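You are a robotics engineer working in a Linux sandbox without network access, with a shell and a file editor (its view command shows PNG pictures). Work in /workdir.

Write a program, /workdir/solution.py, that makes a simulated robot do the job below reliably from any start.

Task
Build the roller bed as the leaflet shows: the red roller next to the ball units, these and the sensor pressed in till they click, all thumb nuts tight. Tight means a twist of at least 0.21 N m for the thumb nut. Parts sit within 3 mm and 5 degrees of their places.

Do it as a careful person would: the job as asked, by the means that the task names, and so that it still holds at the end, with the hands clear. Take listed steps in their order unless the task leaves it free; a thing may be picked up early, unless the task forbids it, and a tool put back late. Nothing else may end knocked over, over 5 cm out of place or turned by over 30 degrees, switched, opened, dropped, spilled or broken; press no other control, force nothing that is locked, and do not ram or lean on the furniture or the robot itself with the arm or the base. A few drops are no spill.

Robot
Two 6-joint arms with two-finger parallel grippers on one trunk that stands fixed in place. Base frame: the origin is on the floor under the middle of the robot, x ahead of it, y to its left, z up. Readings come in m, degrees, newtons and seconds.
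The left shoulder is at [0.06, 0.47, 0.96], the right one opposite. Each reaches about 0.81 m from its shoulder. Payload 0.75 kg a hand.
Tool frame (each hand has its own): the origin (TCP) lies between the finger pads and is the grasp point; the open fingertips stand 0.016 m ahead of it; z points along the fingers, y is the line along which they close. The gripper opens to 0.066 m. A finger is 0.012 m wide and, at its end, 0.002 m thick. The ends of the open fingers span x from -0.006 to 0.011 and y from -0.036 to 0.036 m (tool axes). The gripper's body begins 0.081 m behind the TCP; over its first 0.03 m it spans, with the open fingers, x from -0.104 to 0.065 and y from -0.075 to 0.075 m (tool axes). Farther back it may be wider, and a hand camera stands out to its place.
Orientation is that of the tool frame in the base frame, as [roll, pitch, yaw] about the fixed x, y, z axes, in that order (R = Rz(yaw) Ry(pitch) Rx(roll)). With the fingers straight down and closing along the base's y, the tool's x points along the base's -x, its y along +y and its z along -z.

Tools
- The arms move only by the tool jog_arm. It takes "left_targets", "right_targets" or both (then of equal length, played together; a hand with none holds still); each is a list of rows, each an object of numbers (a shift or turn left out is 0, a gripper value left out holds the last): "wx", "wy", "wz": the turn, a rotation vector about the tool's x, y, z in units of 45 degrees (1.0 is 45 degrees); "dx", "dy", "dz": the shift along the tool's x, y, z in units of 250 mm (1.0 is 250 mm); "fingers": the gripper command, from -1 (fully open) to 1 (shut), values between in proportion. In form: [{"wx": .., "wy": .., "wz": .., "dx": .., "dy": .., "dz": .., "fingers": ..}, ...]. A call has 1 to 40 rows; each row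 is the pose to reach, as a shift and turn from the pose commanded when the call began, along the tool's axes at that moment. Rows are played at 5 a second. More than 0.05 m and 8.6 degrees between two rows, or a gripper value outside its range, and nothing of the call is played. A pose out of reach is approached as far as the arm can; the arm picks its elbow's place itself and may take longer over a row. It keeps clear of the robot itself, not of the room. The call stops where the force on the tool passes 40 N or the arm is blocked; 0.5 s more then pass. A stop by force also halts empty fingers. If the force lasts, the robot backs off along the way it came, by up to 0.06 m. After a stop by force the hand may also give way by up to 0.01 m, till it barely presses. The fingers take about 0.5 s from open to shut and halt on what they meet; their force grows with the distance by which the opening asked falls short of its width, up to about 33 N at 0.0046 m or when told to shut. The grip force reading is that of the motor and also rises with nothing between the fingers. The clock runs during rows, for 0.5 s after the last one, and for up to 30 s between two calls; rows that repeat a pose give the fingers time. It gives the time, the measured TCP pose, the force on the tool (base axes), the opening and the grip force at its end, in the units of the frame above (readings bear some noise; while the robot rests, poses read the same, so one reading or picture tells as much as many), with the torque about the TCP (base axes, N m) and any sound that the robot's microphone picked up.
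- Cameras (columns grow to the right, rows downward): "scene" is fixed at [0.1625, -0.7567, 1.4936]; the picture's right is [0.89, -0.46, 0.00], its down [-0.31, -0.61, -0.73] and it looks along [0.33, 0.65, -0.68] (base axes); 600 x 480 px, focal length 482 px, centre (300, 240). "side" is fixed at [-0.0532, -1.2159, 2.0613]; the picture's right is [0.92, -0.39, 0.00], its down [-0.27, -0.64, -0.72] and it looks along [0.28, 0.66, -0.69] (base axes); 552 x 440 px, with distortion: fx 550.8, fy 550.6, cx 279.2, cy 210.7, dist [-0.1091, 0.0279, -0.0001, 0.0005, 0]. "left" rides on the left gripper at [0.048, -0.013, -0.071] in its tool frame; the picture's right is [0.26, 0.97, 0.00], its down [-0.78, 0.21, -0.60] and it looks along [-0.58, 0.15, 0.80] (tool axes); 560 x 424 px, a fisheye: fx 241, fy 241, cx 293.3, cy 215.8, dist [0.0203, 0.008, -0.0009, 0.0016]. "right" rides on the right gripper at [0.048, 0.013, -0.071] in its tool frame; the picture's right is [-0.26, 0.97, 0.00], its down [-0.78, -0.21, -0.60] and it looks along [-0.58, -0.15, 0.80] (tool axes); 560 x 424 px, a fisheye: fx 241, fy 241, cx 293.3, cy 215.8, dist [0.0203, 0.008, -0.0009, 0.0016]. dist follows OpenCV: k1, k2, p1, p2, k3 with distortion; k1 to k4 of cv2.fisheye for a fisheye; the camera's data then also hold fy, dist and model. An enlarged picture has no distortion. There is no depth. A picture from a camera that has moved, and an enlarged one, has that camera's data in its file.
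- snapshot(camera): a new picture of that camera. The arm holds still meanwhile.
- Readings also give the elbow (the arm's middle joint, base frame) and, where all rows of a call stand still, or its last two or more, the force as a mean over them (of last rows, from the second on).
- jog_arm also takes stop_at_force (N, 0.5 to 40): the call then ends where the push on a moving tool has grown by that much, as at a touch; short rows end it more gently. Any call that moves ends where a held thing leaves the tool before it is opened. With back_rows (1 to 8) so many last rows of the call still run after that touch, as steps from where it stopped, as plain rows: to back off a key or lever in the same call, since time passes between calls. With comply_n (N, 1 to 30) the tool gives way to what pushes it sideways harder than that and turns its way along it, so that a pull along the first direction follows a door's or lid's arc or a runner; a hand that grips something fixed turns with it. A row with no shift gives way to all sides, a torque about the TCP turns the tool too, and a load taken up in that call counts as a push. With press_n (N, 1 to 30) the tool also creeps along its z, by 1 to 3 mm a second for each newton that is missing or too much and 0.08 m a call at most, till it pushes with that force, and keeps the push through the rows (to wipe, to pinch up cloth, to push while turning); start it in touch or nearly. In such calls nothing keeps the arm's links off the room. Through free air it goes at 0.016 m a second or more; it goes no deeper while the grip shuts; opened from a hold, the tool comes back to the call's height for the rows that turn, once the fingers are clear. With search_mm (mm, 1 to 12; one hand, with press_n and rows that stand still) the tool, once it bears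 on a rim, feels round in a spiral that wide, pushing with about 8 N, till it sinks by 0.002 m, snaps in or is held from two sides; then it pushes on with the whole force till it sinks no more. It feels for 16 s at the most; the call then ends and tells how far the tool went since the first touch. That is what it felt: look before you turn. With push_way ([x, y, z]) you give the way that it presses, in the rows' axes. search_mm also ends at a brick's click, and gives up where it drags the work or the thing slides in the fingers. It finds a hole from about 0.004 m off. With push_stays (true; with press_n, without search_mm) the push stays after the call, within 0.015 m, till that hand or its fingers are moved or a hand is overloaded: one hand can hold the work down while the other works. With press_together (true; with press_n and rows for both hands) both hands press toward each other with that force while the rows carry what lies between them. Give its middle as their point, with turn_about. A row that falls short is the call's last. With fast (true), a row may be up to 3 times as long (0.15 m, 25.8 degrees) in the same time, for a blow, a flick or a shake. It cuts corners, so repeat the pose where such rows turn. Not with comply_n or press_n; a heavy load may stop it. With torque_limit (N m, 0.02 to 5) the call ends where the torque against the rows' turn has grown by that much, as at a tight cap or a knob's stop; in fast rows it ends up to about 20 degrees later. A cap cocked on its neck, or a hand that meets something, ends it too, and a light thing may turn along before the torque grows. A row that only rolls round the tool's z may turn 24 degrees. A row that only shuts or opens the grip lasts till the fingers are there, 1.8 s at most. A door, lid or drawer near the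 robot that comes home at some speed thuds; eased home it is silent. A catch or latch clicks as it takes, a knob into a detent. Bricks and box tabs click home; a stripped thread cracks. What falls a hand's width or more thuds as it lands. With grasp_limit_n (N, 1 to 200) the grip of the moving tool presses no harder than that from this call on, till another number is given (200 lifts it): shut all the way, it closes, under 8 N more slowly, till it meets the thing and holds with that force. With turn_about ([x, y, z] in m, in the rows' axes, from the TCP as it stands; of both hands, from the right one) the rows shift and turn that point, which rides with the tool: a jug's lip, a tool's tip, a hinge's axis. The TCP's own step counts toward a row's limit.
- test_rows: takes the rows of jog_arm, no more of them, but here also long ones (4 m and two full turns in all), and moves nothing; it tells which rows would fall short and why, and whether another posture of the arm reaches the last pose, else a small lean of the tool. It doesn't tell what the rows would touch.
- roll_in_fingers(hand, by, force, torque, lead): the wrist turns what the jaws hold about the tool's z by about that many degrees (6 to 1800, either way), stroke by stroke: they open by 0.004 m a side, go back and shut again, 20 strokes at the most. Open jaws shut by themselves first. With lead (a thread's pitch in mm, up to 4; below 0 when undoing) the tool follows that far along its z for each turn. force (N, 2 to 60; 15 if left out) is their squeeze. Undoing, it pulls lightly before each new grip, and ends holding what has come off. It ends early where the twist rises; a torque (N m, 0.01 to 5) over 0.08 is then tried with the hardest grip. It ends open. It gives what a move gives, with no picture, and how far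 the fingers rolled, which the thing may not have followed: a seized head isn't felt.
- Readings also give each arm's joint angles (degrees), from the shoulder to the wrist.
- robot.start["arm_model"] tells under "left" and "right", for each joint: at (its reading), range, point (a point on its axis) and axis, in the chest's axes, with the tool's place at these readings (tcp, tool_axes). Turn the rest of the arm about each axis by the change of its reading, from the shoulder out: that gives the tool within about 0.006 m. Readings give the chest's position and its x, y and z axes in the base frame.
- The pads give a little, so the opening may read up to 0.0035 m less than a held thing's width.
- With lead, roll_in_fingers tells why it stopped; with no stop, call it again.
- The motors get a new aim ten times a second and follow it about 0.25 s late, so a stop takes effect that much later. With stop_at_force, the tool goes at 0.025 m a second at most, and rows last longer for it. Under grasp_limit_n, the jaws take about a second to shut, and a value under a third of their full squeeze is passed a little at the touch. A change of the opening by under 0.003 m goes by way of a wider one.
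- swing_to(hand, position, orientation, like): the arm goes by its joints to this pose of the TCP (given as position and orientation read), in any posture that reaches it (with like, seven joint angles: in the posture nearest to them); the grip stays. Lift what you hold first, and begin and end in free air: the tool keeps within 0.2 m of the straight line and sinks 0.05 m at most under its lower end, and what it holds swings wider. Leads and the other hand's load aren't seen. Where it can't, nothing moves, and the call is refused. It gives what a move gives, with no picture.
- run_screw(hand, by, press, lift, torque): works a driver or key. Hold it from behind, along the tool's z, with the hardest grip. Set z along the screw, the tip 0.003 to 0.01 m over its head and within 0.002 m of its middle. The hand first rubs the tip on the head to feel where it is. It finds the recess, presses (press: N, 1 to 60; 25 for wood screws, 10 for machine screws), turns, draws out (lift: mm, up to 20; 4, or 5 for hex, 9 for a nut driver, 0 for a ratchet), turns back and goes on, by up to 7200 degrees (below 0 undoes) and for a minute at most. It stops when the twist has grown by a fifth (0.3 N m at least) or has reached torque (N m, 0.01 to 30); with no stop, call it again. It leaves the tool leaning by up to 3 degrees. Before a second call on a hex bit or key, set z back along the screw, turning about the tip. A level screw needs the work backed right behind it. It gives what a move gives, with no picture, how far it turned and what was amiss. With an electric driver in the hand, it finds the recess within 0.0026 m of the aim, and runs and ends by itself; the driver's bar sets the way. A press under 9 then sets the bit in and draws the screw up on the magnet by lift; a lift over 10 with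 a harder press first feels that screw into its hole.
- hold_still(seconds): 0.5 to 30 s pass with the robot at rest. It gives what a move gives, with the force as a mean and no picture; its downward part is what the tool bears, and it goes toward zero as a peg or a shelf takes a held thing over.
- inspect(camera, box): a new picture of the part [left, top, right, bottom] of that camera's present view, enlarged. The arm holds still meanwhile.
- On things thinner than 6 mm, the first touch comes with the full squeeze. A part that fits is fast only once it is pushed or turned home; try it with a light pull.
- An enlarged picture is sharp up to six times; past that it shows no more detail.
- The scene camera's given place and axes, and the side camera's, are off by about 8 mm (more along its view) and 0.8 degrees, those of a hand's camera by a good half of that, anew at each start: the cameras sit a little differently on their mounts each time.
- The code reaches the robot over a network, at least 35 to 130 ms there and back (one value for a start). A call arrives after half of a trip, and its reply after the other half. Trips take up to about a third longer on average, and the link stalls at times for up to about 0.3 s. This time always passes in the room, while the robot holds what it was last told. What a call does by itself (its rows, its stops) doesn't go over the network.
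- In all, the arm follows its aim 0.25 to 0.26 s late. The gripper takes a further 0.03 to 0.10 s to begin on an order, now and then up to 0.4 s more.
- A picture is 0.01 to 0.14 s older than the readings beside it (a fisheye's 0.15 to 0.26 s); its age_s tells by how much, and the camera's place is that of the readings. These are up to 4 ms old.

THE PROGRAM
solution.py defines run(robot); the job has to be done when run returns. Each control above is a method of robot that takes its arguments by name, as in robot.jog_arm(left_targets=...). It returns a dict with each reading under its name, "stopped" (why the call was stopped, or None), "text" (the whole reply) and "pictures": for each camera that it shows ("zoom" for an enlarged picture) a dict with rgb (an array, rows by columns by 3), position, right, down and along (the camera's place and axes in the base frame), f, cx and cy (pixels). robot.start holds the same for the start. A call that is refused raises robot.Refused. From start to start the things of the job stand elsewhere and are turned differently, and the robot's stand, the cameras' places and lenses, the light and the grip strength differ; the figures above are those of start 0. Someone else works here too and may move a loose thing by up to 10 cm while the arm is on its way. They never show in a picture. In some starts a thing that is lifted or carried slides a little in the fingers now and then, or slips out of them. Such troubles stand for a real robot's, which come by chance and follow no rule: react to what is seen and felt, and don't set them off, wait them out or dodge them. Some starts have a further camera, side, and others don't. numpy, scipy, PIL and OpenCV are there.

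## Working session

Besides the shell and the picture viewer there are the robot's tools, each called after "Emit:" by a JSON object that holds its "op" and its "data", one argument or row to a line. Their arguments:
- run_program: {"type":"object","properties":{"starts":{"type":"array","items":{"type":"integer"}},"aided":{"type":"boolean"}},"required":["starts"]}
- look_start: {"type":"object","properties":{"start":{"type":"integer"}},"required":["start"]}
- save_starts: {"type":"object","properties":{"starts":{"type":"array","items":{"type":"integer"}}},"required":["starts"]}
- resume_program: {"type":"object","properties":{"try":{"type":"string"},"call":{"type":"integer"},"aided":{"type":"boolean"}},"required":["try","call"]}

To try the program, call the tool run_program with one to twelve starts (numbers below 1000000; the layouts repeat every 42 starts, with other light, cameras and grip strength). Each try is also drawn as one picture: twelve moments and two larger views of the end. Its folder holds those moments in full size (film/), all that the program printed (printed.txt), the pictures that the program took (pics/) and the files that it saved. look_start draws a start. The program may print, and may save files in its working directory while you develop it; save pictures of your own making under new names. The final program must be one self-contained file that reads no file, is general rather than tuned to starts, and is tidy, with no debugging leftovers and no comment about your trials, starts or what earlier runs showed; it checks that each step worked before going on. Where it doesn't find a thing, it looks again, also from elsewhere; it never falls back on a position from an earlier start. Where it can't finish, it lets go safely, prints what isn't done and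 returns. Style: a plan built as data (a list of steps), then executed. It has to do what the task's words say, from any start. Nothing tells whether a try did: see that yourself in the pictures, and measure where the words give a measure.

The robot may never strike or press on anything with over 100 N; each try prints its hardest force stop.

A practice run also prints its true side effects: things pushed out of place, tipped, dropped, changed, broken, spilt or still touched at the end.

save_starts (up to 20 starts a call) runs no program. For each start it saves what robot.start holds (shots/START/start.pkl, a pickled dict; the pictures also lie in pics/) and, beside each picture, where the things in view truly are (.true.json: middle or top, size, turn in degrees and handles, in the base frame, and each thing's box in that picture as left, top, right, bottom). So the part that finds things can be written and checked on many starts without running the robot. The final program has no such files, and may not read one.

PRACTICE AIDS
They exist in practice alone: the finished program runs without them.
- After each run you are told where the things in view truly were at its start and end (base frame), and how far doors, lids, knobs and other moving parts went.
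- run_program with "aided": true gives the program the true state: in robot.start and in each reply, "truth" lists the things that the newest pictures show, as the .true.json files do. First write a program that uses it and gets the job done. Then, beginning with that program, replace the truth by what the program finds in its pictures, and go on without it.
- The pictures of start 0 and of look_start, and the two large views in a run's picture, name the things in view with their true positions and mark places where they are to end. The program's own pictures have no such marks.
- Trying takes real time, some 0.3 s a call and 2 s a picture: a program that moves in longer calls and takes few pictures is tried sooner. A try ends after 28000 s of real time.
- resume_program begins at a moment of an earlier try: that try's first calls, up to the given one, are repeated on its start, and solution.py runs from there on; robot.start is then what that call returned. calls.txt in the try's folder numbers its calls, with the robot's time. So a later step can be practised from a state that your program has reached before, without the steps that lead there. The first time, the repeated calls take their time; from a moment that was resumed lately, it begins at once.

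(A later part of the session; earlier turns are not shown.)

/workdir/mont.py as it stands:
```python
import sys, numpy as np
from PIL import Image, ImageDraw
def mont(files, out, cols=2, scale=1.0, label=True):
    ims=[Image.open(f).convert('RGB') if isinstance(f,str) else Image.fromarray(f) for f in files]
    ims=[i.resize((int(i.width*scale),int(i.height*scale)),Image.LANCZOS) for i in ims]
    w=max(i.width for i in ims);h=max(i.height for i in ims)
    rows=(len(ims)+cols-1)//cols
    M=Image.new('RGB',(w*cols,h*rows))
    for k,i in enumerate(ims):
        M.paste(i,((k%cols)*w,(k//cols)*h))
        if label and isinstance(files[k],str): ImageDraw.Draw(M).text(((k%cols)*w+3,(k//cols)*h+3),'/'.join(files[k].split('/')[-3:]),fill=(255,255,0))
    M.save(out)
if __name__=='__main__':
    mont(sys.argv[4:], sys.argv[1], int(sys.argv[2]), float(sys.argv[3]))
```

```bash
cd /workdir; d=$(ls -d runs/* | tail -1); cat $d/printed.txt | grep -v "^left_\|^chest"; ls $d/pics | grep png | tr '\n' ' '; head -5 $d/calls.txt | cut -c1-300
```

```text
/workdir/runs/003_start0 ['.link', 'solution.py', 'printed.txt', 'pics'] 3.13.15 (main, Aug  5 2026, 12:25:43) [GCC 15.3.0]
right t 2.6 real 3.17 cmd [ 0.5  -0.15  0.95] err [-2.8  2.1 -1. ] [-0.2  0.3 -0.2] F [-10.4, -8.1, -2.7] q [36.4, 41.8, 0.0, 47.3, 0.1, 91.3, 36.5] 0.066 None []
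time: 2.6
right_position: [0.4972, -0.1479, 0.949]
right_orientation: [-179.8, -0.3, 179.8]
right_wrist_force: [-10.4, -8.1, -2.7]
right_torque: [0.08, -0.14, 0.02]
right_opening: 0.066
right_grasp_force: 0.2
right_joint angles: [36.4, 41.8, 0.0, 47.3, 0.1, 91.3, 36.5]
right_elbow: [0.257, -0.325, 1.144]
right joints allow a turn about the tool's z of: [130.0, -210.0]
taken ['stopped', 'text', 'taken', 'pictures']
time: 4.3
right_position: [0.4977, -0.1475, 0.9493]
right_orientation: [-179.9, -0.3, 179.8]
right_wrist_force: [-11.5, -7.8, -1.8]
right_mean force: [-11.02, -7.99, -2.68]
right_torque: [0.05, -0.15, -0.03]
right_opening: 0.066
right_grasp_force: 0.1
right_joint angles: [36.4, 42.0, 0.0, 46.9, 0.1, 91.5, 36.5]
right_elbow: [0.257, -0.3249, 1.1431]
right t 5.8 real 1.94 cmd [ 0.56 -0.15  0.88] err [-2.2  1.8  0. ] [ 0.3  0.4 -0.2] F [-5.7, -4.6, 0.5] q [32.7, 64.9, 0.0, 16.2, 0.5, 99.1, 33.0] 0.066 None []
right t 7.2 real 1.38 cmd [ 0.56 -0.15  0.88] err [-2.7  1.6 -1.4] [ 0.2  0.6 -0.2] F [-6.9, -4.4, 0.2] q [32.7, 65.0, 0.0, 16.4, 0.5, 99.1, 33.0] 0.066 None []
1.06 times; it has an f, cx and cy of its own {'position': array([ 0.5107, -0.1353,  0.9498]), 'right': array([0.2593, 0.9657, 0.0011]), 'down': array([ 0.7819, -0.2107,  0.5867]), 'along': array([ 0.5669, -0.1513, -0.8098]), 'f': 256.3, 'cx': 311.4, 'cy': 321.4, 'age_s': 0.203} (560, 560, 3)
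2.44 times; it has an f, cx and cy of its own {'position': array([ 0.5107, -0.1353,  0.9498]), 'right': array([0.2593, 0.9657, 0.0012]), 'down': array([ 0.7819, -0.2107,  0.5868]), 'along': array([ 0.5669, -0.1512, -0.8098]), 'f': 588.5, 'cx': 258.7, 'cy': 398.4, 'age_s': 0.213}
3.29 times; it has an f, cx and cy of its own {'position': array([ 0.5107, -0.1353,  0.9498]), 'right': array([0.2593, 0.9657, 0.0012]), 'down': array([ 0.7819, -0.2107,  0.5868]), 'along': array([ 0.5669, -0.1512, -0.8098]), 'f': 793.4, 'cx': 882.8, 'cy': 571.6, 'age_s': 0.2}
right t 8.4 real 0.64 cmd [ 0.562 -0.15   0.88 ] err [-4.7  1.7 -1.3] [ 0.2  0.5 -0.2] F [-5.4, -3.3, 0.8] q [32.7, 65.0, 0.0, 16.3, 0.5, 99.1, 33.0] 0.066 None []
right t 9.4 real 0.83 cmd [ 0.564 -0.15   0.88 ] err [-5.1  2.5  0.3] [ 0.5  0.2 -0.2] F [-1.1, -0.8, 0.9] q [32.7, 65.9, 0.0, 14.2, 0.5, 99.9, 32.9] 0.066 None []
right t 10.4 real 0.68 cmd [ 0.566 -0.15   0.88 ] err [-5.7  0.8 -2.7] [ 0.4  0.3 -0.2] F [-0.5, 0.7, 1.2] q [32.5, 66.9, 0.0, 12.7, 0.5, 100.5, 32.7] 0.066 None []
right t 11.2 real 0.67 cmd [ 0.568 -0.15   0.88 ] err [-7.7  0.8 -2.9] [ 0.4  0.3 -0.2] F [1.3, 1.3, 0.3] q [32.5, 66.9, 0.0, 12.7, 0.5, 100.5, 32.7] 0.066 None []
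right t 12.2 real 1.16 cmd [ 0.57 -0.15  0.88] err [-9.2 -0.1 -3.8] [ 0.4  0.4 -0.2] F [0.5, 0.1, 0.9] q [32.4, 67.1, 0.0, 12.6, 0.5, 100.5, 32.6] 0.066 None []
right t 13.0 real 0.55 cmd [ 0.572 -0.15   0.88 ] err [-11.3  -0.1  -3.9] [ 0.4  0.4 -0.2] F [0.2, 0.7, 0.9] q [32.4, 67.1, 0.0, 12.6, 0.5, 100.5, 32.6] 0.066 None []
right t 14.0 real 0.88 cmd [ 0.57 -0.15  0.88] err [-13.   -2.5 -17.5] [-0.4  1.6 -0.2] F [11.9, 8.7, -1.3] q [32.4, 64.4, 0.0, 20.5, 0.6, 96.7, 32.6] 0.066 None []
right t 15.0 real 0.71 cmd [ 0.568 -0.15   0.88 ] err [-12.1  -3.1 -17.9] [-0.4  1.6 -0.2] F [15.2, 8.6, -1.1] q [32.4, 63.4, 0.0, 22.6, 0.6, 95.6, 32.6] 0.066 None []
right t 16.0 real 0.72 cmd [ 0.566 -0.15   0.88 ] err [-11.3  -2.9 -17.5] [-0.3  1.5 -0.2] F [14.3, 10.2, -0.8] q [32.5, 62.1, 0.0, 25.1, 0.6, 94.3, 32.6] 0.066 None []
right t 17.0 real 0.62 cmd [ 0.564 -0.15   0.88 ] err [-12.2  -4.  -17.1] [-0.4  1.6 -0.1] F [17.7, 10.9, -1.5] q [32.5, 60.3, 0.0, 28.6, 0.6, 92.7, 32.6] 0.066 None []
right t 18.0 real 1.09 cmd [ 0.562 -0.15   0.88 ] err [-11.4  -3.3 -17.1] [-0.4  1.6 -0.1] F [17.4, 11.0, -1.3] q [32.6, 59.8, 0.0, 29.5, 0.6, 92.2, 32.7] 0.066 None []
right t 19.0 real 0.70 cmd [ 0.56 -0.15  0.88] err [-12.   -3.  -16.4] [-0.4  1.6 -0.1] F [17.7, 11.0, -0.8] q [32.8, 58.7, 0.0, 31.7, 0.6, 91.2, 32.8] 0.066 None []
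right t 20.0 real 0.96 cmd [ 0.56  -0.148  0.88 ] err [-11.4  -3.2 -11.3] [-0.1  1.2 -0.1] F [-7.0, -5.3, -1.8] q [32.9, 58.6, 0.0, 30.9, 0.6, 91.6, 33.0] 0.066 None []
right t 21.0 real 1.02 cmd [ 0.56  -0.146  0.88 ] err [-10.9  -1.8  -2.2] [ 0.3  0.5 -0.1] F [-13.1, -8.3, -1.5] q [33.2, 58.4, 0.0, 29.4, 0.6, 92.4, 33.2] 0.066 None []
right t 22.0 real 1.11 cmd [ 0.56  -0.144  0.88 ] err [-10.3  -2.1  -1.8] [ 0.4  0.4 -0.1] F [-13.8, -9.1, -1.4] q [33.3, 58.9, 0.0, 28.3, 0.6, 92.9, 33.4] 0.066 None []
right t 23.0 real 1.29 cmd [ 0.56  -0.142  0.88 ] err [-9.9 -2.6 -1.4] [ 0.4  0.4 -0.2] F [-13.0, -8.7, -0.8] q [33.4, 59.9, 0.0, 26.3, 0.6, 93.9, 33.6] 0.066 None []
right t 24.0 real 0.91 cmd [ 0.56 -0.14  0.88] err [-10.4  -2.   -1.4] [ 0.4  0.4 -0.1] F [-12.3, -8.3, -0.5] q [33.6, 60.7, 0.0, 24.8, 0.6, 94.6, 33.8] 0.066 None []
right t 25.0 real 1.20 cmd [ 0.56  -0.138  0.88 ] err [-10.5  -1.9  -1.9] [ 0.4  0.4 -0.1] F [-12.2, -9.0, -0.5] q [33.8, 61.5, 0.0, 23.3, 0.6, 95.4, 33.9] 0.066 None []
right t 26.0 real 1.21 cmd [ 0.56 -0.14  0.88] err [-11.4  -0.7  -7.1] [ 0.1  0.8 -0.1] F [8.9, 6.0, 1.0] q [33.8, 61.7, 0.0, 23.9, 0.6, 95.0, 33.9] 0.066 None []
right t 27.0 real 1.10 cmd [ 0.56  -0.142  0.88 ] err [-13.4  -1.8 -17.8] [-0.4  1.6 -0.2] F [13.8, 8.8, -0.8] q [33.6, 61.1, 0.0, 27.1, 0.6, 93.3, 33.8] 0.066 None []
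right t 28.0 real 1.43 cmd [ 0.56  -0.144  0.88 ] err [-13.1  -0.7 -17.8] [-0.4  1.6 -0.2] F [16.8, 11.9, -1.2] q [33.6, 61.0, 0.0, 27.5, 0.6, 93.2, 33.7] 0.066 None []
right t 29.0 real 1.10 cmd [ 0.56  -0.146  0.88 ] err [-12.5  -1.2 -16.7] [-0.4  1.6 -0.2] F [16.4, 11.6, -0.1] q [33.3, 60.4, 0.0, 28.3, 0.6, 92.8, 33.5] 0.066 None []
right t 30.0 real 1.16 cmd [ 0.56  -0.148  0.88 ] err [-13.1  -0.7 -16.1] [-0.4  1.6 -0.2] F [17.3, 10.9, -0.7] q [33.2, 59.7, 0.0, 29.7, 0.6, 92.2, 33.4] 0.066 None []
right t 31.1 real 1.29 cmd [ 0.56 -0.15  0.88] err [-13.3  -0.3 -17. ] [-0.4  1.6 -0.2] F [7.3, 3.8, -3.2] q [33.1, 59.0, 0.0, 31.2, 0.6, 91.4, 33.2] 0.066 None []
right t 32.4 real 1.42 cmd [ 0.56  -0.15   0.882] err [-13.3  -0.3 -18.2] [-0.4  1.6 -0.1] F [14.7, 9.1, -1.4] q [33.1, 58.9, 0.0, 31.1, 0.6, 91.5, 33.2] 0.066 None []
right t 33.4 real 1.46 cmd [ 0.56  -0.15   0.884] err [-13.5  -1.1 -16.4] [-0.4  1.6 -0.1] F [2.4, 2.0, -1.1] q [33.1, 58.6, 0.0, 31.0, 0.6, 92.0, 33.2] 0.066 None []
right t 34.4 real 1.13 cmd [ 0.56  -0.15   0.886] err [-13.8  -1.3 -16.2] [-0.4  1.6 -0.1] F [2.6, 2.0, -2.3] q [33.1, 58.6, 0.0, 30.7, 0.6, 92.3, 33.2] 0.066 None []
right t 35.4 real 1.13 cmd [ 0.56  -0.15   0.888] err [-13.9  -1.2 -16.4] [-0.4  1.7 -0.1] F [-1.7, -1.6, -3.5] q [33.1, 58.5, 0.0, 30.5, 0.6, 92.7, 33.2] 0.066 None []
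right t 36.4 real 1.11 cmd [ 0.56 -0.15  0.89] err [-12.4  -0.3  -9.8] [-0.1  1.1 -0.1] F [-0.8, -0.5, -1.9] q [33.1, 58.4, 0.0, 29.0, 0.6, 93.5, 33.2] 0.066 None []
right t 37.4 real 1.03 cmd [ 0.56  -0.15   0.892] err [-12.7  -0.5 -11.3] [-0.1  1.2 -0.1] F [5.3, 2.7, -0.8] q [33.1, 58.4, 0.0, 29.0, 0.6, 93.7, 33.2] 0.066 None []
right t 38.4 real 0.99 cmd [ 0.56 -0.15  0.89] err [-12.7  -0.5 -13.6] [-0.2  1.3 -0.1] F [14.9, 9.8, 0.2] q [33.1, 58.5, 0.0, 29.6, 0.6, 93.1, 33.2] 0.066 None []
right t 39.4 real 0.84 cmd [ 0.56  -0.15   0.888] err [-12.5  -0.4 -12.4] [-0.1  1.2 -0.1] F [13.7, 9.8, -0.1] q [33.0, 58.5, 0.0, 29.8, 0.6, 92.9, 33.2] 0.066 None []
right t 40.4 real 1.13 cmd [ 0.56  -0.15   0.886] err [-12.   -0.1 -10.4] [ 0.   1.1 -0.1] F [12.9, 8.1, 1.7] q [33.0, 58.4, 0.0, 29.8, 0.6, 92.7, 33.2] 0.066 None []
right t 41.4 real 1.17 cmd [ 0.56  -0.15   0.884] err [-12.7  -0.6 -13.4] [-0.2  1.3 -0.1] F [13.5, 10.1, 1.1] q [33.0, 58.5, 0.0, 30.7, 0.6, 92.1, 33.1] 0.066 None []
right t 42.4 real 0.97 cmd [ 0.56  -0.15   0.882] err [-11.9  -0.6 -11.3] [-0.1  1.1 -0.1] F [12.3, 9.5, 1.3] q [33.0, 58.5, 0.0, 30.7, 0.6, 91.8, 33.1] 0.066 None []
right t 43.4 real 1.34 cmd [ 0.56 -0.15  0.88] err [-11.8  -0.6  -9.2] [ 0.   1.1 -0.1] F [9.8, 5.9, -0.1] q [33.0, 58.4, 0.0, 30.8, 0.6, 91.8, 33.1] 0.066 None []
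right t 44.8 real 1.43 cmd [ 0.56 -0.15  0.88] err [-12.2  -1.   -9.8] [-0.1  1.2 -0.1] F [1.8, 2.5, -1.7] q [33.0, 58.4, 0.0, 30.9, 0.6, 91.8, 33.1] 0.05 None []
right t 46.3 real 1.08 cmd [ 0.56 -0.15  0.88] err [-12.4  -1.1 -14.1] [-0.2  1.4 -0.1] F [16.4, 10.2, 0.1] q [33.0, 58.5, 0.0, 31.7, 0.6, 91.1, 33.1] 0.033 None []
right t 47.8 real 0.95 cmd [ 0.56 -0.15  0.88] err [-13.2  -2.2 -16.4] [-0.4  1.3 -0.2] F [16.9, 11.1, 0.1] q [33.0, 58.2, 0.0, 32.6, 0.4, 90.6, 33.1] 0.017 None []
right t 49.3 real 1.35 cmd [ 0.56 -0.15  0.88] err [-12.7  -1.8  -9.5] [-0.2  1.2 -0.1] F [-6.6, -4.3, -2.5] q [33.0, 58.0, 0.0, 31.6, 0.5, 91.5, 33.1] 0.0 None []
{'stopped': None, 'text': 'right hand would fall short: row 1 (row 1: joint 2 at its end (1 is at the shoulder); short by 0.238 m and 0.0 degrees; no clear posture reaches the last pose from here)', 'right hand would fall short': 'row 1 (row 1: joint 2 at its end (1 is at the shoulder); short by 0.238 m and 0.0 degrees; no clear posture reaches the last pose from here)', 'pictures': {}}
time: 52.0
right_position: [0.4475, -0.3495, 0.8881]
right_orientation: [-179.5, -1.5, 179.9]
right_wrist_force: [7.8, 2.4, -1.2]
right_torque: [-0.02, 0.14, -0.04]
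right_opening: 0.0
right_grasp_force: 25.9
right_joint angles: [17.3, 17.4, 0.0, 100.6, 0.0, 63.6, 17.3]
right_elbow: [0.2, -0.4271, 1.228]
000_left.png 000_right.png 000_scene.png 000_side.png 002_right.png 007_right.png 008_zoom.png 009_zoom.png 010_zoom.png 055_right.png 057_right.png 060_right.png 062_right.png 063_zoom.png 064_scene.png 1 2.6 s jog_arm
2 2.7 s snapshot
3 4.3 s hold_still
4 5.8 s jog_arm
5 7.2 s jog_arm
```

```bash
cd /workdir/runs/003_start0/pics; python3 /workdir/mont.py /workdir/tmp/a.png 3 1 002_right.png 007_right.png 009_zoom.png 057_right.png 062_right.png 064_scene.png
```

```text
(no output)
```

View /workdir/tmp/a.png

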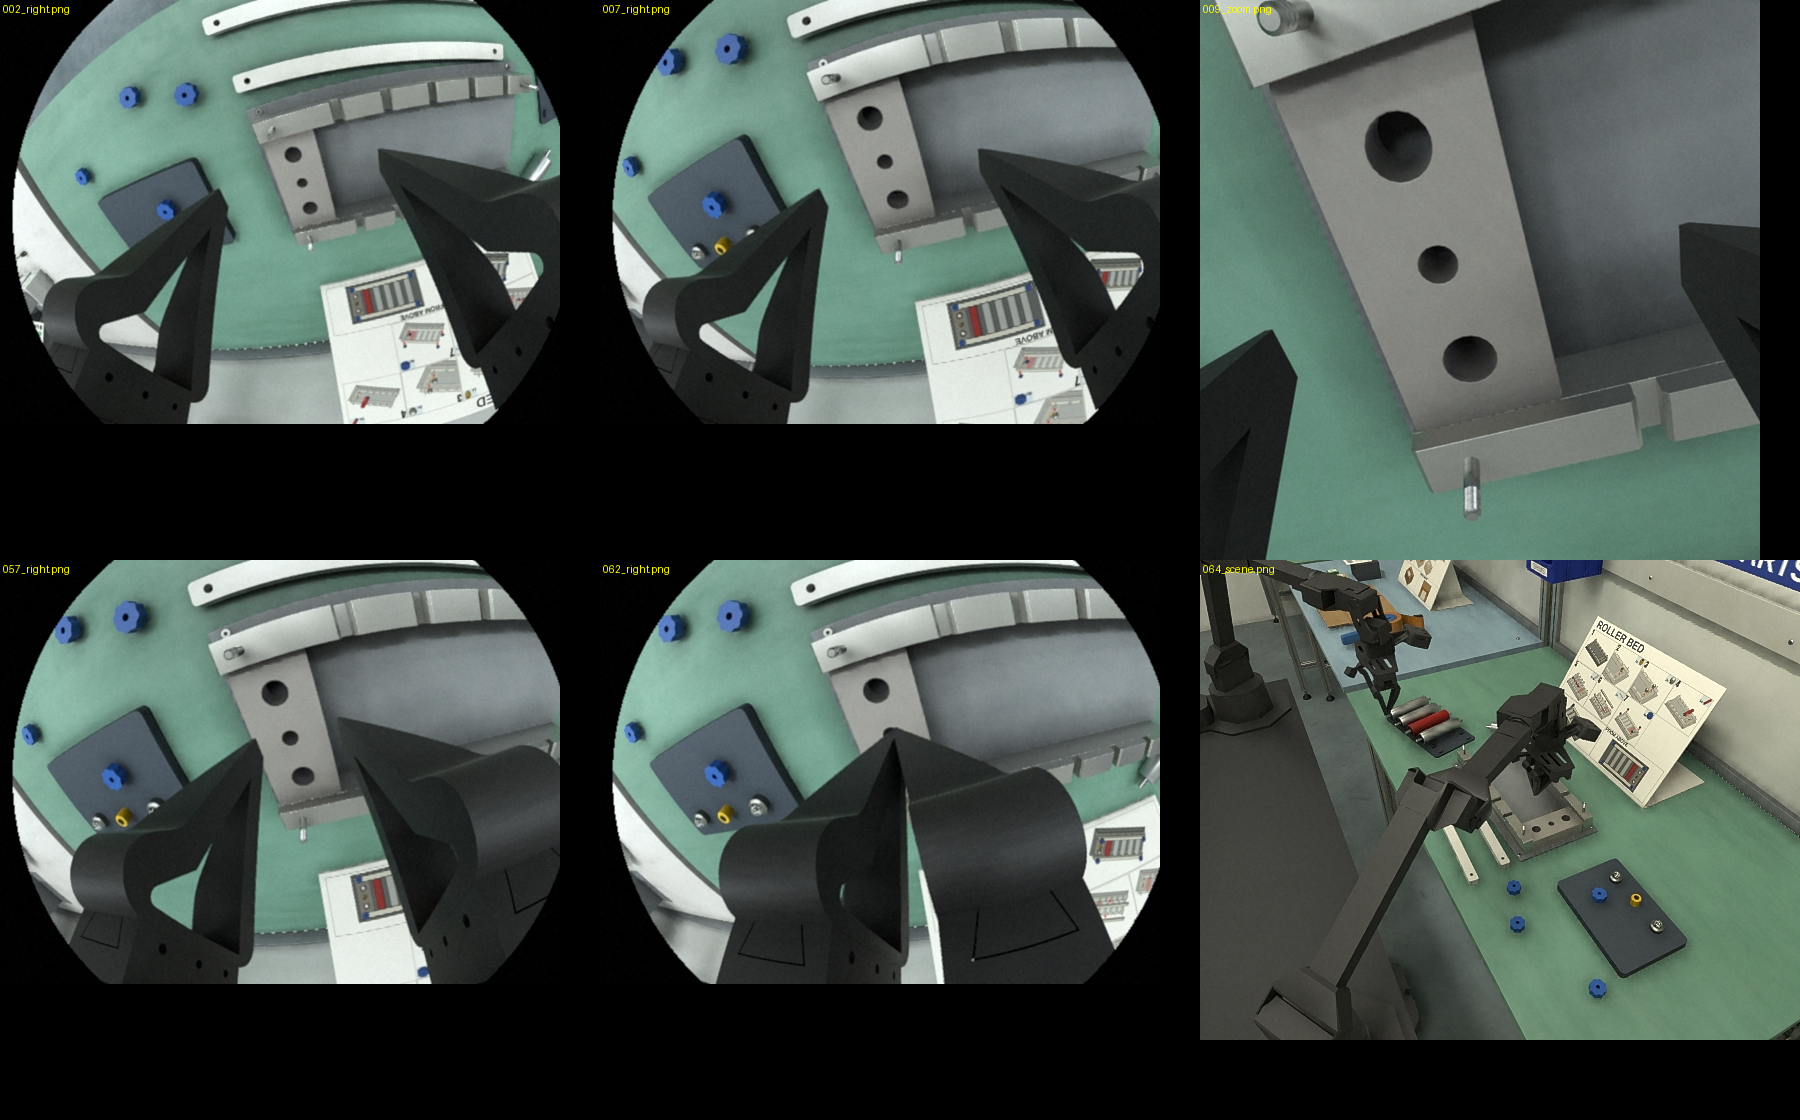

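```bash
cd /workdir && mkdir -p src exp && cat > exp/kin0.py <<'EOF'
import numpy as np, pickle, time, os, sys
from scipy.spatial.transform import Rotation as Rot
def Rm(o): return Rot.from_euler('xyz',o,degrees=True).as_matrix()
def Rz(a): c,s=np.cos(a),np.sin(a); return np.array([[c,-s,0],[s,c,0],[0,0,1.]])
def Ry(a): c,s=np.cos(a),np.sin(a); return np.array([[c,0,s],[0,1.,0],[-s,0,c]])
def Rx(a): c,s=np.cos(a),np.sin(a); return np.array([[1.,0,0],[0,c,-s],[0,s,c]])
SH={'left':np.array([0.06,0.47,0.96]),'right':np.array([0.06,-0.47,0.96])}
LT=0.1997; UA=np.array([0.05955,0,0.3]); L1=np.linalg.norm(UA); A0=np.arctan2(UA[0],UA[2]); L2=0.3
def qread(r,h):
    a=np.radians(r[h+'_joint angles']); s=-1 if h=='left' else 1
    return np.array([s*a[0],a[1],a[3],s*a[4],a[5],s*a[6]])
def chain(q,h):
    R0=Rz(q[0]);R1=R0@Ry(q[1]);R2=R1@Ry(q[2]);R3=R2@Rz(q[3]);R4=R3@Ry(q[4]);R5=R4@Rz(q[5])
    S=SH[h];E=S+R1@UA;W=E+R2[:,2]*L2;T=W+R5[:,2]*LT
    return T,R5,np.array([S,S,E,W,W,W]),np.array([R0[:,2],R1[:,1],R2[:,1],R3[:,2],R4[:,1],R5[:,2]])
def fk(q,h): return chain(q,h)[:2]
def jac(q,h):
    T,R,P,A=chain(q,h); return np.vstack([np.cross(A,T-P).T,A.T])
def ik(p,R,h):
    W=p-R[:,2]*LT-SH[h]; az=np.arctan2(W[1],W[0]); r=np.hypot(W[0],W[1]); d=np.linalg.norm(W)
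    b=np.arccos(np.clip((d*d-L1*L1-L2*L2)/(2*L1*L2),-1,1))
    a=np.arctan2(r,W[2])-np.arctan2(L2*np.sin(b),L1+L2*np.cos(b))
    q1=a-A0;q2=b+A0
    M=(Rz(az)@Ry(q1+q2)).T@R
    return np.array([az,q1,q2,np.arctan2(M[1,2],M[0,2]),np.arccos(np.clip(M[2,2],-1,1)),np.arctan2(M[2,1],-M[2,0])])
D=Rm([180,0,180])
class X:
    def __init__(s,robot):
        s.robot=robot; s.log=[]; st=robot.start
        s.cmd={h:[np.array(st[h+'_position']),Rm(st[h+'_orientation'])] for h in SH}; s.last=dict(st)
        s.log.append(dict(kind='start',r=st))
    def path(s,h,poses,tag='',step=0.03,**kw):
        p0,R0=s.cmd[h]; rows=[]; pa,Ra=p0,R0
        for p,R,f in poses:
            p=np.array(p,float); w=Rot.from_matrix(Ra.T@R).as_rotvec()
            n=int(max(1,np.ceil(np.linalg.norm(p-pa)/step),np.ceil(np.degrees(np.linalg.norm(w))/8)))
            for k in range(1,n+1):
                a=R0.T@(pa+(p-pa)*k/n-p0)/0.25; b=Rot.from_matrix(R0.T@Ra@Rot.from_rotvec(w*k/n).as_matrix()).as_rotvec(degrees=True)/45
                r=dict(dx=a[0],dy=a[1],dz=a[2],wx=b[0],wy=b[1],wz=b[2])
                if f is not None: r['fingers']=f
                rows.append({k:float(v) for k,v in r.items()})
            pa,Ra=p,R
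        r=s.robot.jog_arm(**{h+'_targets':rows},**kw)
        s.cmd[h]=[pa,Ra]; s.last.update(r)
        s.log.append(dict(kind='jog',h=h,cmd=(pa,Ra),r=r,tag=tag,kw=kw,n=len(rows)))
        return r
    def go(s,h,p,R=None,f=None,hold=0,**kw):
        if R is None: R=s.cmd[h][1]
        return s.path(h,[(p,R,f)]*(1+hold),**kw)
    def hold(s,h,t=0.5):
        r=s.robot.hold_still(seconds=t); s.last.update(r); s.log.append(dict(kind='hold',h=h,cmd=tuple(s.cmd[h]),r=r,tag='hold'));return r
    def snap(s,c,box=None,tag=''):
        r=s.robot.snapshot(camera=c) if box is None else s.robot.inspect(camera=c,box=[int(b) for b in box])
        pic=list(r['pictures'].values())[0]
        s.log.append(dict(kind='pic',c=c,box=box,pic=pic,state={k:v for k,v in s.last.items() if k not in('pictures','text')},truth=r.get('truth'),tag=tag));return pic
    def save(s): pickle.dump(s.log,open('log.pkl','wb'))
def proj(pic,P):
    d=np.atleast_2d(P)-pic['position']; x,y,z=d@pic['right'],d@pic['down'],d@pic['along']
    return np.stack([pic['cx']+pic['f']*x/z,pic['cy']+pic['f']*y/z],-1)
EOF
cat > exp/e1.py <<'EOF'
def run(robot):
    t0=time.time(); x=X(robot); h='right'
    rng=np.random.default_rng(1)
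    p=np.array([0.45,-0.25,0.9])
    x.go(h,p,D,tag='first')
    for i in range(6): x.go(h,p,tag='zero')
    for i in range(2): x.hold(h)
    for i in range(16):
        p=p+rng.normal(size=3)*0.008
        x.go(h,p,Rot.from_rotvec(rng.normal(size=3)*0.04).as_matrix()@D,tag='rand')
        if i%4==0: x.hold(h)
    x.save(); print(t0,time.time(),x.last['time'])
EOF
cat exp/kin0.py exp/e1.py > solution.py
```

```text
(no output)
```

Emit:
{"op": "run_program", "data": {
  "starts": [0,1,2],
  "aided": true
}}

```text
start 0: the program ran to its end; ended at 27 s after 29 calls; force stops 0; side effects: none; picture: runs/004_start0/film.png
truly, at the start (base frame, m): steel roller middle [0.46, 0.42, 0.761], turned -75.0 degrees; steel roller middle [0.473, 0.372, 0.761], turned -75.0 degrees; steel roller middle [0.498, 0.275, 0.761], turned -75.0 degrees; steel roller middle [0.678, 0.194, 0.756], turned 52.0 degrees; brake roller middle [0.485, 0.323, 0.761], turned -75.0 degrees; guide rail middle [0.385, -0.053, 0.747], turned -94.0 degrees; guide rail middle [0.457, -0.044, 0.747], turned -93.0 degrees; ball unit middle [0.617, -0.34, 0.76], turned -90.0 degrees; ball unit middle [0.616, -0.46, 0.76], turned -90.0 degrees; pallet sensor middle [0.616, -0.4, 0.758], turned -90.0 degrees; thumb nut middle [0.436, -0.266, 0.749], turned 23.0 degrees; thumb nut middle [0.562, -0.362, 0.764], turned -6.0 degrees; thumb nut middle [0.404, -0.34, 0.749], turned -97.0 degrees; thumb nut middle [0.462, -0.502, 0.749], turned 39.0 degrees; roller rest middle [0.485, 0.323, 0.745], turned -75.0 degrees
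truly, at the end (base frame, m): steel roller middle [0.46, 0.42, 0.761], turned -75.0 degrees; steel roller middle [0.473, 0.372, 0.761], turned -75.0 degrees; steel roller middle [0.498, 0.275, 0.761], turned -75.0 degrees; steel roller middle [0.678, 0.194, 0.756], turned 52.0 degrees; brake roller middle [0.485, 0.323, 0.761], turned -75.0 degrees; guide rail middle [0.385, -0.053, 0.747], turned -94.0 degrees; guide rail middle [0.457, -0.044, 0.747], turned -93.0 degrees; ball unit middle [0.617, -0.34, 0.76], turned -90.0 degrees; ball unit middle [0.616, -0.46, 0.76], turned -90.0 degrees; pallet sensor middle [0.616, -0.4, 0.758], turned -90.0 degrees; thumb nut middle [0.436, -0.266, 0.749], turned 23.0 degrees; thumb nut middle [0.562, -0.362, 0.764], turned -6.0 degrees; thumb nut middle [0.404, -0.34, 0.749], turned -97.0 degrees; thumb nut middle [0.462, -0.502, 0.749], turned 39.0 degrees; nut board middle [0.581, -0.399, 0.748], turned -90.0 degrees; roller rest middle [0.485, 0.323, 0.745], turned -75.0 degrees
1797996536.972704 1797996558.6196406 26.9

start 1: the program ran to its end; ended at 27 s after 29 calls; force stops 0; side effects: none; picture: runs/004_start1/film.png
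truly, at the start (base frame, m): steel roller middle [0.625, 0.507, 0.756], turned -43.0 degrees; steel roller middle [0.613, 0.333, 0.761], turned -108.0 degrees; steel roller middle [0.582, 0.238, 0.761], turned -108.0 degrees; steel roller middle [0.566, 0.191, 0.761], turned -108.0 degrees; brake roller middle [0.597, 0.286, 0.761], turned -108.0 degrees; guide rail middle [0.374, 0.029, 0.747], turned -89.0 degrees; guide rail middle [0.449, 0.021, 0.747], turned -85.0 degrees; ball unit middle [0.735, -0.211, 0.755], turned 149.0 degrees; ball unit middle [0.538, -0.43, 0.76], turned -88.0 degrees; pallet sensor middle [0.708, -0.334, 0.753], turned 31.0 degrees; thumb nut middle [0.44, -0.25, 0.749], turned 16.0 degrees; thumb nut middle [0.41, -0.357, 0.754], turned 103.0 degrees; thumb nut middle [0.438, -0.396, 0.764], turned -174.0 degrees; thumb nut middle [0.472, -0.494, 0.749], turned 121.0 degrees; nut board middle [0.501, -0.371, 0.748], turned -88.0 degrees
truly, at the end (base frame, m): steel roller middle [0.625, 0.507, 0.756], turned -43.0 degrees; steel roller middle [0.613, 0.333, 0.761], turned -108.0 degrees; steel roller middle [0.582, 0.238, 0.761], turned -108.0 degrees; steel roller middle [0.566, 0.191, 0.761], turned -108.0 degrees; brake roller middle [0.597, 0.286, 0.761], turned -108.0 degrees; guide rail middle [0.374, 0.029, 0.747], turned -89.0 degrees; guide rail middle [0.449, 0.021, 0.747], turned -85.0 degrees; ball unit middle [0.735, -0.211, 0.755], turned 149.0 degrees; ball unit middle [0.538, -0.43, 0.76], turned -88.0 degrees; pallet sensor middle [0.708, -0.334, 0.753], turned 31.0 degrees; thumb nut middle [0.44, -0.25, 0.749], turned 16.0 degrees; thumb nut middle [0.41, -0.357, 0.754], turned 103.0 degrees; thumb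 nut middle [0.438, -0.396, 0.764], turned -174.0 degrees; thumb nut middle [0.472, -0.494, 0.749], turned 121.0 degrees; nut board middle [0.501, -0.371, 0.748], turned -88.0 degrees
1797996538.54415 1797996558.5851545 26.6

start 2: the program ran to its end; ended at 26 s after 29 calls; force stops 0; side effects: none; picture: runs/004_start2/film.png
truly, at the start (base frame, m): steel roller middle [0.44, 0.407, 0.756], turned -127.0 degrees; steel roller middle [0.449, 0.246, 0.761], turned -85.0 degrees; steel roller middle [0.458, 0.147, 0.761], turned -85.0 degrees; steel roller middle [0.352, 0.08, 0.758], turned 93.0 degrees; brake roller middle [0.453, 0.197, 0.761], turned -85.0 degrees; guide rail middle [0.285, -0.148, 0.747], turned -91.0 degrees; guide rail middle [0.342, -0.213, 0.747], turned 84.0 degrees; ball unit middle [0.509, -0.368, 0.76], turned -76.0 degrees; ball unit middle [0.375, -0.491, 0.755], turned -30.0 degrees; pallet sensor middle [0.524, -0.426, 0.758], turned -76.0 degrees; thumb nut middle [0.279, -0.37, 0.749], turned 26.0 degrees; thumb nut middle [0.3, -0.448, 0.749], turned -105.0 degrees; thumb nut middle [0.507, -0.491, 0.764], turned -44.0 degrees; thumb nut middle [0.393, -0.545, 0.749], turned 60.0 degrees; roller rest middle [0.453, 0.197, 0.745], turned -85.0 degrees; nut board middle [0.49, -0.435, 0.748], turned -76.0 degrees
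truly, at the end (base frame, m): steel roller middle [0.44, 0.407, 0.756], turned -127.0 degrees; steel roller middle [0.449, 0.246, 0.761], turned -85.0 degrees; steel roller middle [0.458, 0.147, 0.761], turned -85.0 degrees; steel roller middle [0.352, 0.08, 0.758], turned 93.0 degrees; brake roller middle [0.453, 0.197, 0.761], turned -85.0 degrees; guide rail middle [0.285, -0.148, 0.747], turned -91.0 degrees; guide rail middle [0.342, -0.213, 0.747], turned 84.0 degrees; ball unit middle [0.509, -0.368, 0.76], turned -76.0 degrees; ball unit middle [0.375, -0.491, 0.755], turned -30.0 degrees; pallet sensor middle [0.524, -0.426, 0.758], turned -76.0 degrees; thumb nut middle [0.279, -0.37, 0.749], turned 26.0 degrees; thumb nut middle [0.3, -0.448, 0.749], turned -105.0 degrees; thumb nut middle [0.507, -0.491, 0.764], turned -44.0 degrees; thumb nut middle [0.393, -0.545, 0.749], turned 60.0 degrees; nut board middle [0.49, -0.435, 0.748], turned -76.0 degrees; leaflet middle [0.73, -0.125, 0.873], turned -98.0 degrees
1797996541.859492 1797996561.5822728 25.9
```

```bash
cd /workdir; cat > exp/a1.py <<'EOF'
from kin0 import *
import glob
np.set_printoptions(precision=2,suppress=True,linewidth=200)
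for d in sys.argv[1:]:
    log=pickle.load(open(d+'/log.pkl','rb'))
    for e in log[1:]:
        if e['kind']=='pic': continue
        r=e['r'];h=e['h'];p=np.array(r[h+'_position']);R=Rm(r[h+'_orientation'])
        q=ik(p,R,h);qc=ik(*e['cmd'],h);qr=qread(r,h)
        tau=jac(q,h).T@np.r_[r[h+'_wrist_force'],r[h+'_torque']]
        print(e['tag'],r['time'],'dp',(p-e['cmd'][0])*1000,'dq',np.degrees(qr-qc),'tau',tau)
EOF
python3 exp/a1.py runs/004_start0
```

```text
first 2.6 dp [-5.1  2.3 -0.5] dq [ 0.37 -0.13  0.34  0.5   0.49  0.37] tau [-0.09  0.43  2.28 -0.1   1.55 -0.04]
zero 3.4 dp [-4.8  2.5 -0.8] dq [ 0.37 -0.13  0.34  0.6   0.39  0.37] tau [ 0.03  0.86  2.63 -0.12  1.65 -0.05]
zero 4.2 dp [-4.6  2.6 -0.7] dq [ 0.37 -0.13  0.24  0.6   0.39  0.37] tau [ 0.22  0.03  2.07  0.    1.57 -0.01]
zero 5.0 dp [-4.5  2.8 -0.6] dq [ 0.37 -0.03  0.24  0.6   0.39  0.37] tau [ 0.14  0.49  2.07 -0.01  1.39  0.01]
zero 5.8 dp [-4.3  2.9 -0.5] dq [ 0.37 -0.03  0.24  0.6   0.39  0.37] tau [ 0.22  0.09  1.93  0.01  1.45 -0.02]
zero 6.6 dp [-4.2  3.  -0.5] dq [ 0.37 -0.03  0.24  0.6   0.39  0.37] tau [ 0.29  0.45  1.91  0.03  1.29 -0.02]
zero 7.4 dp [-4.1  3.1 -0.4] dq [ 0.37 -0.03  0.14  0.6   0.39  0.37] tau [ 0.03  0.21  1.64 -0.02  1.17 -0.01]
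hold 8.5 dp [-4.   3.2 -0.4] dq [ 0.37 -0.03  0.14  0.6   0.39  0.37] tau [0.2  0.07 1.43 0.07 1.1  0.01]
hold 9.6 dp [-3.7  3.3 -0.4] dq [ 0.37 -0.03  0.14  0.6   0.39  0.37] tau [-0.26  0.16  1.37 -0.18  1.   -0.04]
rand 10.4 dp [-3.76  2.53 -0.84] dq [ 0.34 -0.35  0.66  0.51 -0.31  0.36] tau [ 0.1   0.58  2.73  0.14  1.67 -0.  ]
hold 11.5 dp [-3.36  2.63 -0.64] dq [ 0.34 -0.25  0.56  0.41 -0.21  0.36] tau [-0.    0.67  2.53  0.11  1.49  0.05]
rand 12.3 dp [-1.37  2.58 -8.86] dq [ 0.31  1.47 -0.6   0.14  0.51  0.1 ] tau [ 0.12  0.15 -2.65  0.   -1.92  0.  ]
rand 13.1 dp [-1.78  2.38 -7.5 ] dq [ 0.14  1.13 -0.34  0.47  0.23 -0.41] tau [ 0.17 -0.02 -2.73  0.01 -1.85 -0.06]
rand 13.9 dp [-1.82  0.04 -3.57] dq [-0.18  0.09  0.6   0.73 -0.48  0.07] tau [-0.17  0.91  1.99 -0.03  0.93  0.  ]
rand 14.7 dp [ 0.97  2.15 -5.77] dq [-0.14  1.25 -0.68  0.83  0.21 -0.41] tau [-0.09  0.07 -2.42  0.   -1.64  0.01]
hold 15.8 dp [ 0.17  1.65 -6.67] dq [-0.14  1.15 -0.38  0.73  0.01 -0.41] tau [-0.02 -0.   -2.52  0.07 -1.61  0.02]
rand 16.6 dp [-3.18 -2.05 -2.85] dq [-0.06  0.02  0.53 -0.02  0.25  0.03] tau [-0.08  0.94  1.4  -0.16  0.65 -0.04]
rand 17.4 dp [ 0.14  1.83 -5.79] dq [-0.17  1.18 -0.57  1.    0.37 -0.65] tau [-0.6  -0.23 -2.59 -0.24 -1.55 -0.02]
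rand 18.2 dp [-3.59 -0.51 -5.  ] dq [-0.11  0.2   0.75  0.74 -0.32 -0.56] tau [ 0.29  1.13  1.5   0.07  0.4  -0.  ]
rand 19.0 dp [-2.74  0.06 -0.37] dq [-0.12 -0.38  0.58  0.73 -0.16 -0.44] tau [0.09 0.5  2.18 0.1  1.21 0.02]
hold 20.1 dp [-2.34  0.06 -0.27] dq [-0.12 -0.28  0.48  0.63 -0.06 -0.44] tau [ 0.04  0.53  2.05  0.06  1.05 -0.03]
rand 20.9 dp [-0.07  2.03 -6.89] dq [-0.06  1.28 -0.49  0.89  0.34 -0.53] tau [ 0.17 -0.21 -2.74  0.09 -1.7   0.03]
rand 21.7 dp [-3.    1.05 -0.43] dq [-0.04 -0.4   0.7   0.92 -0.4  -0.31] tau [0.06 0.73 2.58 0.11 1.39 0.03]
rand 22.5 dp [-2.89  0.08  0.06] dq [ 0.03 -0.32  0.54  0.38 -0.09 -0.25] tau [-0.19  0.63  2.39 -0.17  1.52 -0.02]
rand 23.3 dp [-0.4   1.86 -6.47] dq [-0.05  1.27 -0.56  0.67  0.46 -0.47] tau [-0.14 -0.12 -2.63  0.06 -1.67  0.02]
hold 24.4 dp [-0.6   1.76 -6.67] dq [-0.05  1.17 -0.46  0.67  0.26 -0.37] tau [ 0.22  0.09 -2.68  0.2  -1.74  0.04]
rand 25.2 dp [-0.92  2.42 -5.87] dq [-0.13  1.13 -0.51  1.18  0.35 -0.68] tau [-0.53  0.05 -2.3  -0.11 -1.48  0.07]
rand 26.1 dp [-3.69  1.79 -0.15] dq [ 0.26 -0.52  0.84  0.4  -0.53  0.14] tau [ 0.23  0.54  2.71  0.03  1.51 -0.05]
rand 26.9 dp [-3.4   0.43 -1.19] dq [ 0.04 -0.4   0.87  0.47 -0.36 -0.53] tau [-0.17  0.5   2.45 -0.06  1.44  0.01]
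```

```bash
cd /workdir; cat > exp/a2.py <<'EOF'
from kin0 import *
import json
from scipy.optimize import least_squares
np.set_printoptions(precision=1,suppress=True,linewidth=200)
def L(n): 
    d=json.load(open(f'runs/002_start0/pics/{n:03d}_zoom.json')); return {k:np.array(v) if isinstance(v,list) else v for k,v in d.items()}
f2,f3,tr,rs,rl=L(8),L(9),L(10),L(11),L(12)
def fix(p,x):
    R=Rot.from_rotvec(x[3:6]).as_matrix();q=dict(p);q['position']=p['position']+x[:3]
    for k in('right','down','along'):q[k]=R@p[k]
    return q
obs=[(tr,(118,680-480),(0.562,-0.362,0.7725)),(tr,(339,705-480),(0.616,-0.4,0.771)),(tr,(220,570-480),(0.617,-0.34,0.769)),(tr,(467,866-480),(0.616,-0.46,0.769))]
for c,a,b in [((0.498,0.275),(789,818),(1062,691)),((0.485,0.323),(725,767),(996,646)),((0.473,0.372),(665,719),(933,603))]:
    d=np.array([np.cos(np.radians(15)),np.sin(np.radians(15))])*0.076
    obs+=[(rs,(a[0]-600,a[1]-480),(*(c-d),0.7605)),(rs,(b[0]-600,b[1]-480),(*(c+d),0.7605))]
r=least_squares(lambda x:np.r_[np.concatenate([proj(fix(p,x),np.array(P))[0]-u for p,u,P in obs])/2,x[:3]/0.008,x[3:]/0.014],np.zeros(6));print(r.x*1000,r.fun)
f2,f3=fix(f2,r.x),fix(f3,r.x)
def hit(p,u,z):
    d=p['along']+p['right']*(u[0]-p['cx'])/p['f']+p['down']*(u[1]-p['cy'])/p['f'];return p['position']+d*(z-p['position'][2])/d[2]
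def height(p,u0,z0,u1):
    P=hit(p,u0,z0);r=least_squares(lambda z:proj(p,np.r_[P[:2],z])[0]-u1,[z0]);return r.x[0]
zw=height(f2,(139,418),0.746,(141,356));zb=height(f2,(196,395),0.746,(198,340));print(zw,zb,height(f2,(493,278),0.746,(496,227)))
zw+=0.002
print('stud',height(f2,(143,297),zw,(143,245))-zw,height(f2,(501,163),zw,(508,107))-zw)
S=np.array([hit(f2,(143,297),zw),hit(f2,(501,163),zw),hit(f3,(85,144),zw),hit(f3,(399,50),zw)])
c=S.mean(0);ex=S[0]+S[1]-S[2]-S[3];ex/=np.linalg.norm(ex);R=np.array([ex,np.cross([0,0,1],ex),[0,0,1]]);c[2]=0.74
print(c*1000,np.degrees(np.arctan2(ex[1],ex[0])))
def pr(n,p,us,z): print(n,*[R@(hit(p,u,z)-c)*1000 for u in us])
print((S-c)@R.T*1000)
pr('holes',f2,[(219,265),(308,231),(395,199),(192,265),(246,265),(290,231),(326,231)],zb)
pr('block',f2,[(198,340),(496,227),(133,232),(413,130)],zb)
pr('plate',f2,[(124,456),(585,275),(139,418),(194,396),(118,418)],0.746)
pr('plate',f3,[(14,198),(39,209)],0.746)
pr('wall',f2,[(141,351),(195,329),(33,197),(88,177),(17,178),(71,157),(385,70),(432,54),(505,205),(556,186)],zw)
pr('wall',f3,[(44,127),(80,178),(130,163),(93,197),(141,181),(135,252),(185,235),(147,272),(197,255),(192,331),(243,313),(204,351),(255,333),(252,414),(304,396),(266,437),(316,418)],zw)
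EOF
python3 exp/a2.py
```

```text
[-7.6 -0.4  1.5  3.5 -5.9  7.7] [ 0.4 -0.9 -0.6  1.3 -0.4  0.5  0.4 -0.9 -0.5  0.   0.7 -0.7 -0.7  0.9  0.6 -0.2 -0.8  0.5  0.8 -0.5 -0.9 -0.   0.2  0.3 -0.4  0.6]
0.7772926655429235 0.773778844480736 0.771425243569888
stud 0.025127792609920485 0.02706049766474916
[578.  -24.1 740. ] -89.97303447417984
[[ 151.8  -73.    39.3]
 [ 151.5   73.    39.3]
 [-151.1  -73.1   39.3]
 [-152.2   73.1   39.3]]
holes [145.8 -39.4  33.8] [145.4  -3.2  33.8] [145.5  32.8  33.8] [141.6 -47.8  33.8] [150.  -31.   33.8] [142.6  -8.8  33.8] [148.2   2.5  33.8]
block [173.1 -63.3  33.8] [173.3  57.   33.8] [118.4 -58.3  33.8] [118.2  57.9  33.8]
plate [186.4 -97.9   6. ] [186.3  90.4   6. ] [173.9 -85.3   6. ] [173.6 -63.6   6. ] [170.7 -91.7   6. ]
plate [-171.3  -98.3    6. ] [-159.8  -91.9    6. ]
wall [173.2 -85.5  39.3] [172.6 -64.5  39.3] [ 92.1 -84.3  39.3] [ 91.9 -62.2  39.3] [ 81.1 -85.   39.3] [ 80.1 -62.9  39.3] [91.  62.6 39.3] [91.2 83.  39.3] [169.9  62.3  39.3] [170.   83.8  39.3]
wall [-169.3  -83.6   39.3] [-131.3  -84.    39.3] [-131.3  -61.9   39.3] [-117.6  -84.3   39.3] [-118.5  -62.8   39.3] [-78.4 -83.6  39.3] [-79.3 -61.6  39.3] [-65.2 -84.5  39.3] [-66.  -62.7  39.3] [-25.7 -83.8  39.3] [-26.5 -61.9  39.3] [-13.2 -84.6  39.3] [-14.  -62.9  39.3] [ 26.4 -83.9  39.3] [ 26.1 -62.4  39.3] [ 39.8 -84.8  39.3] [ 38.8 -63.9  39.3]
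```

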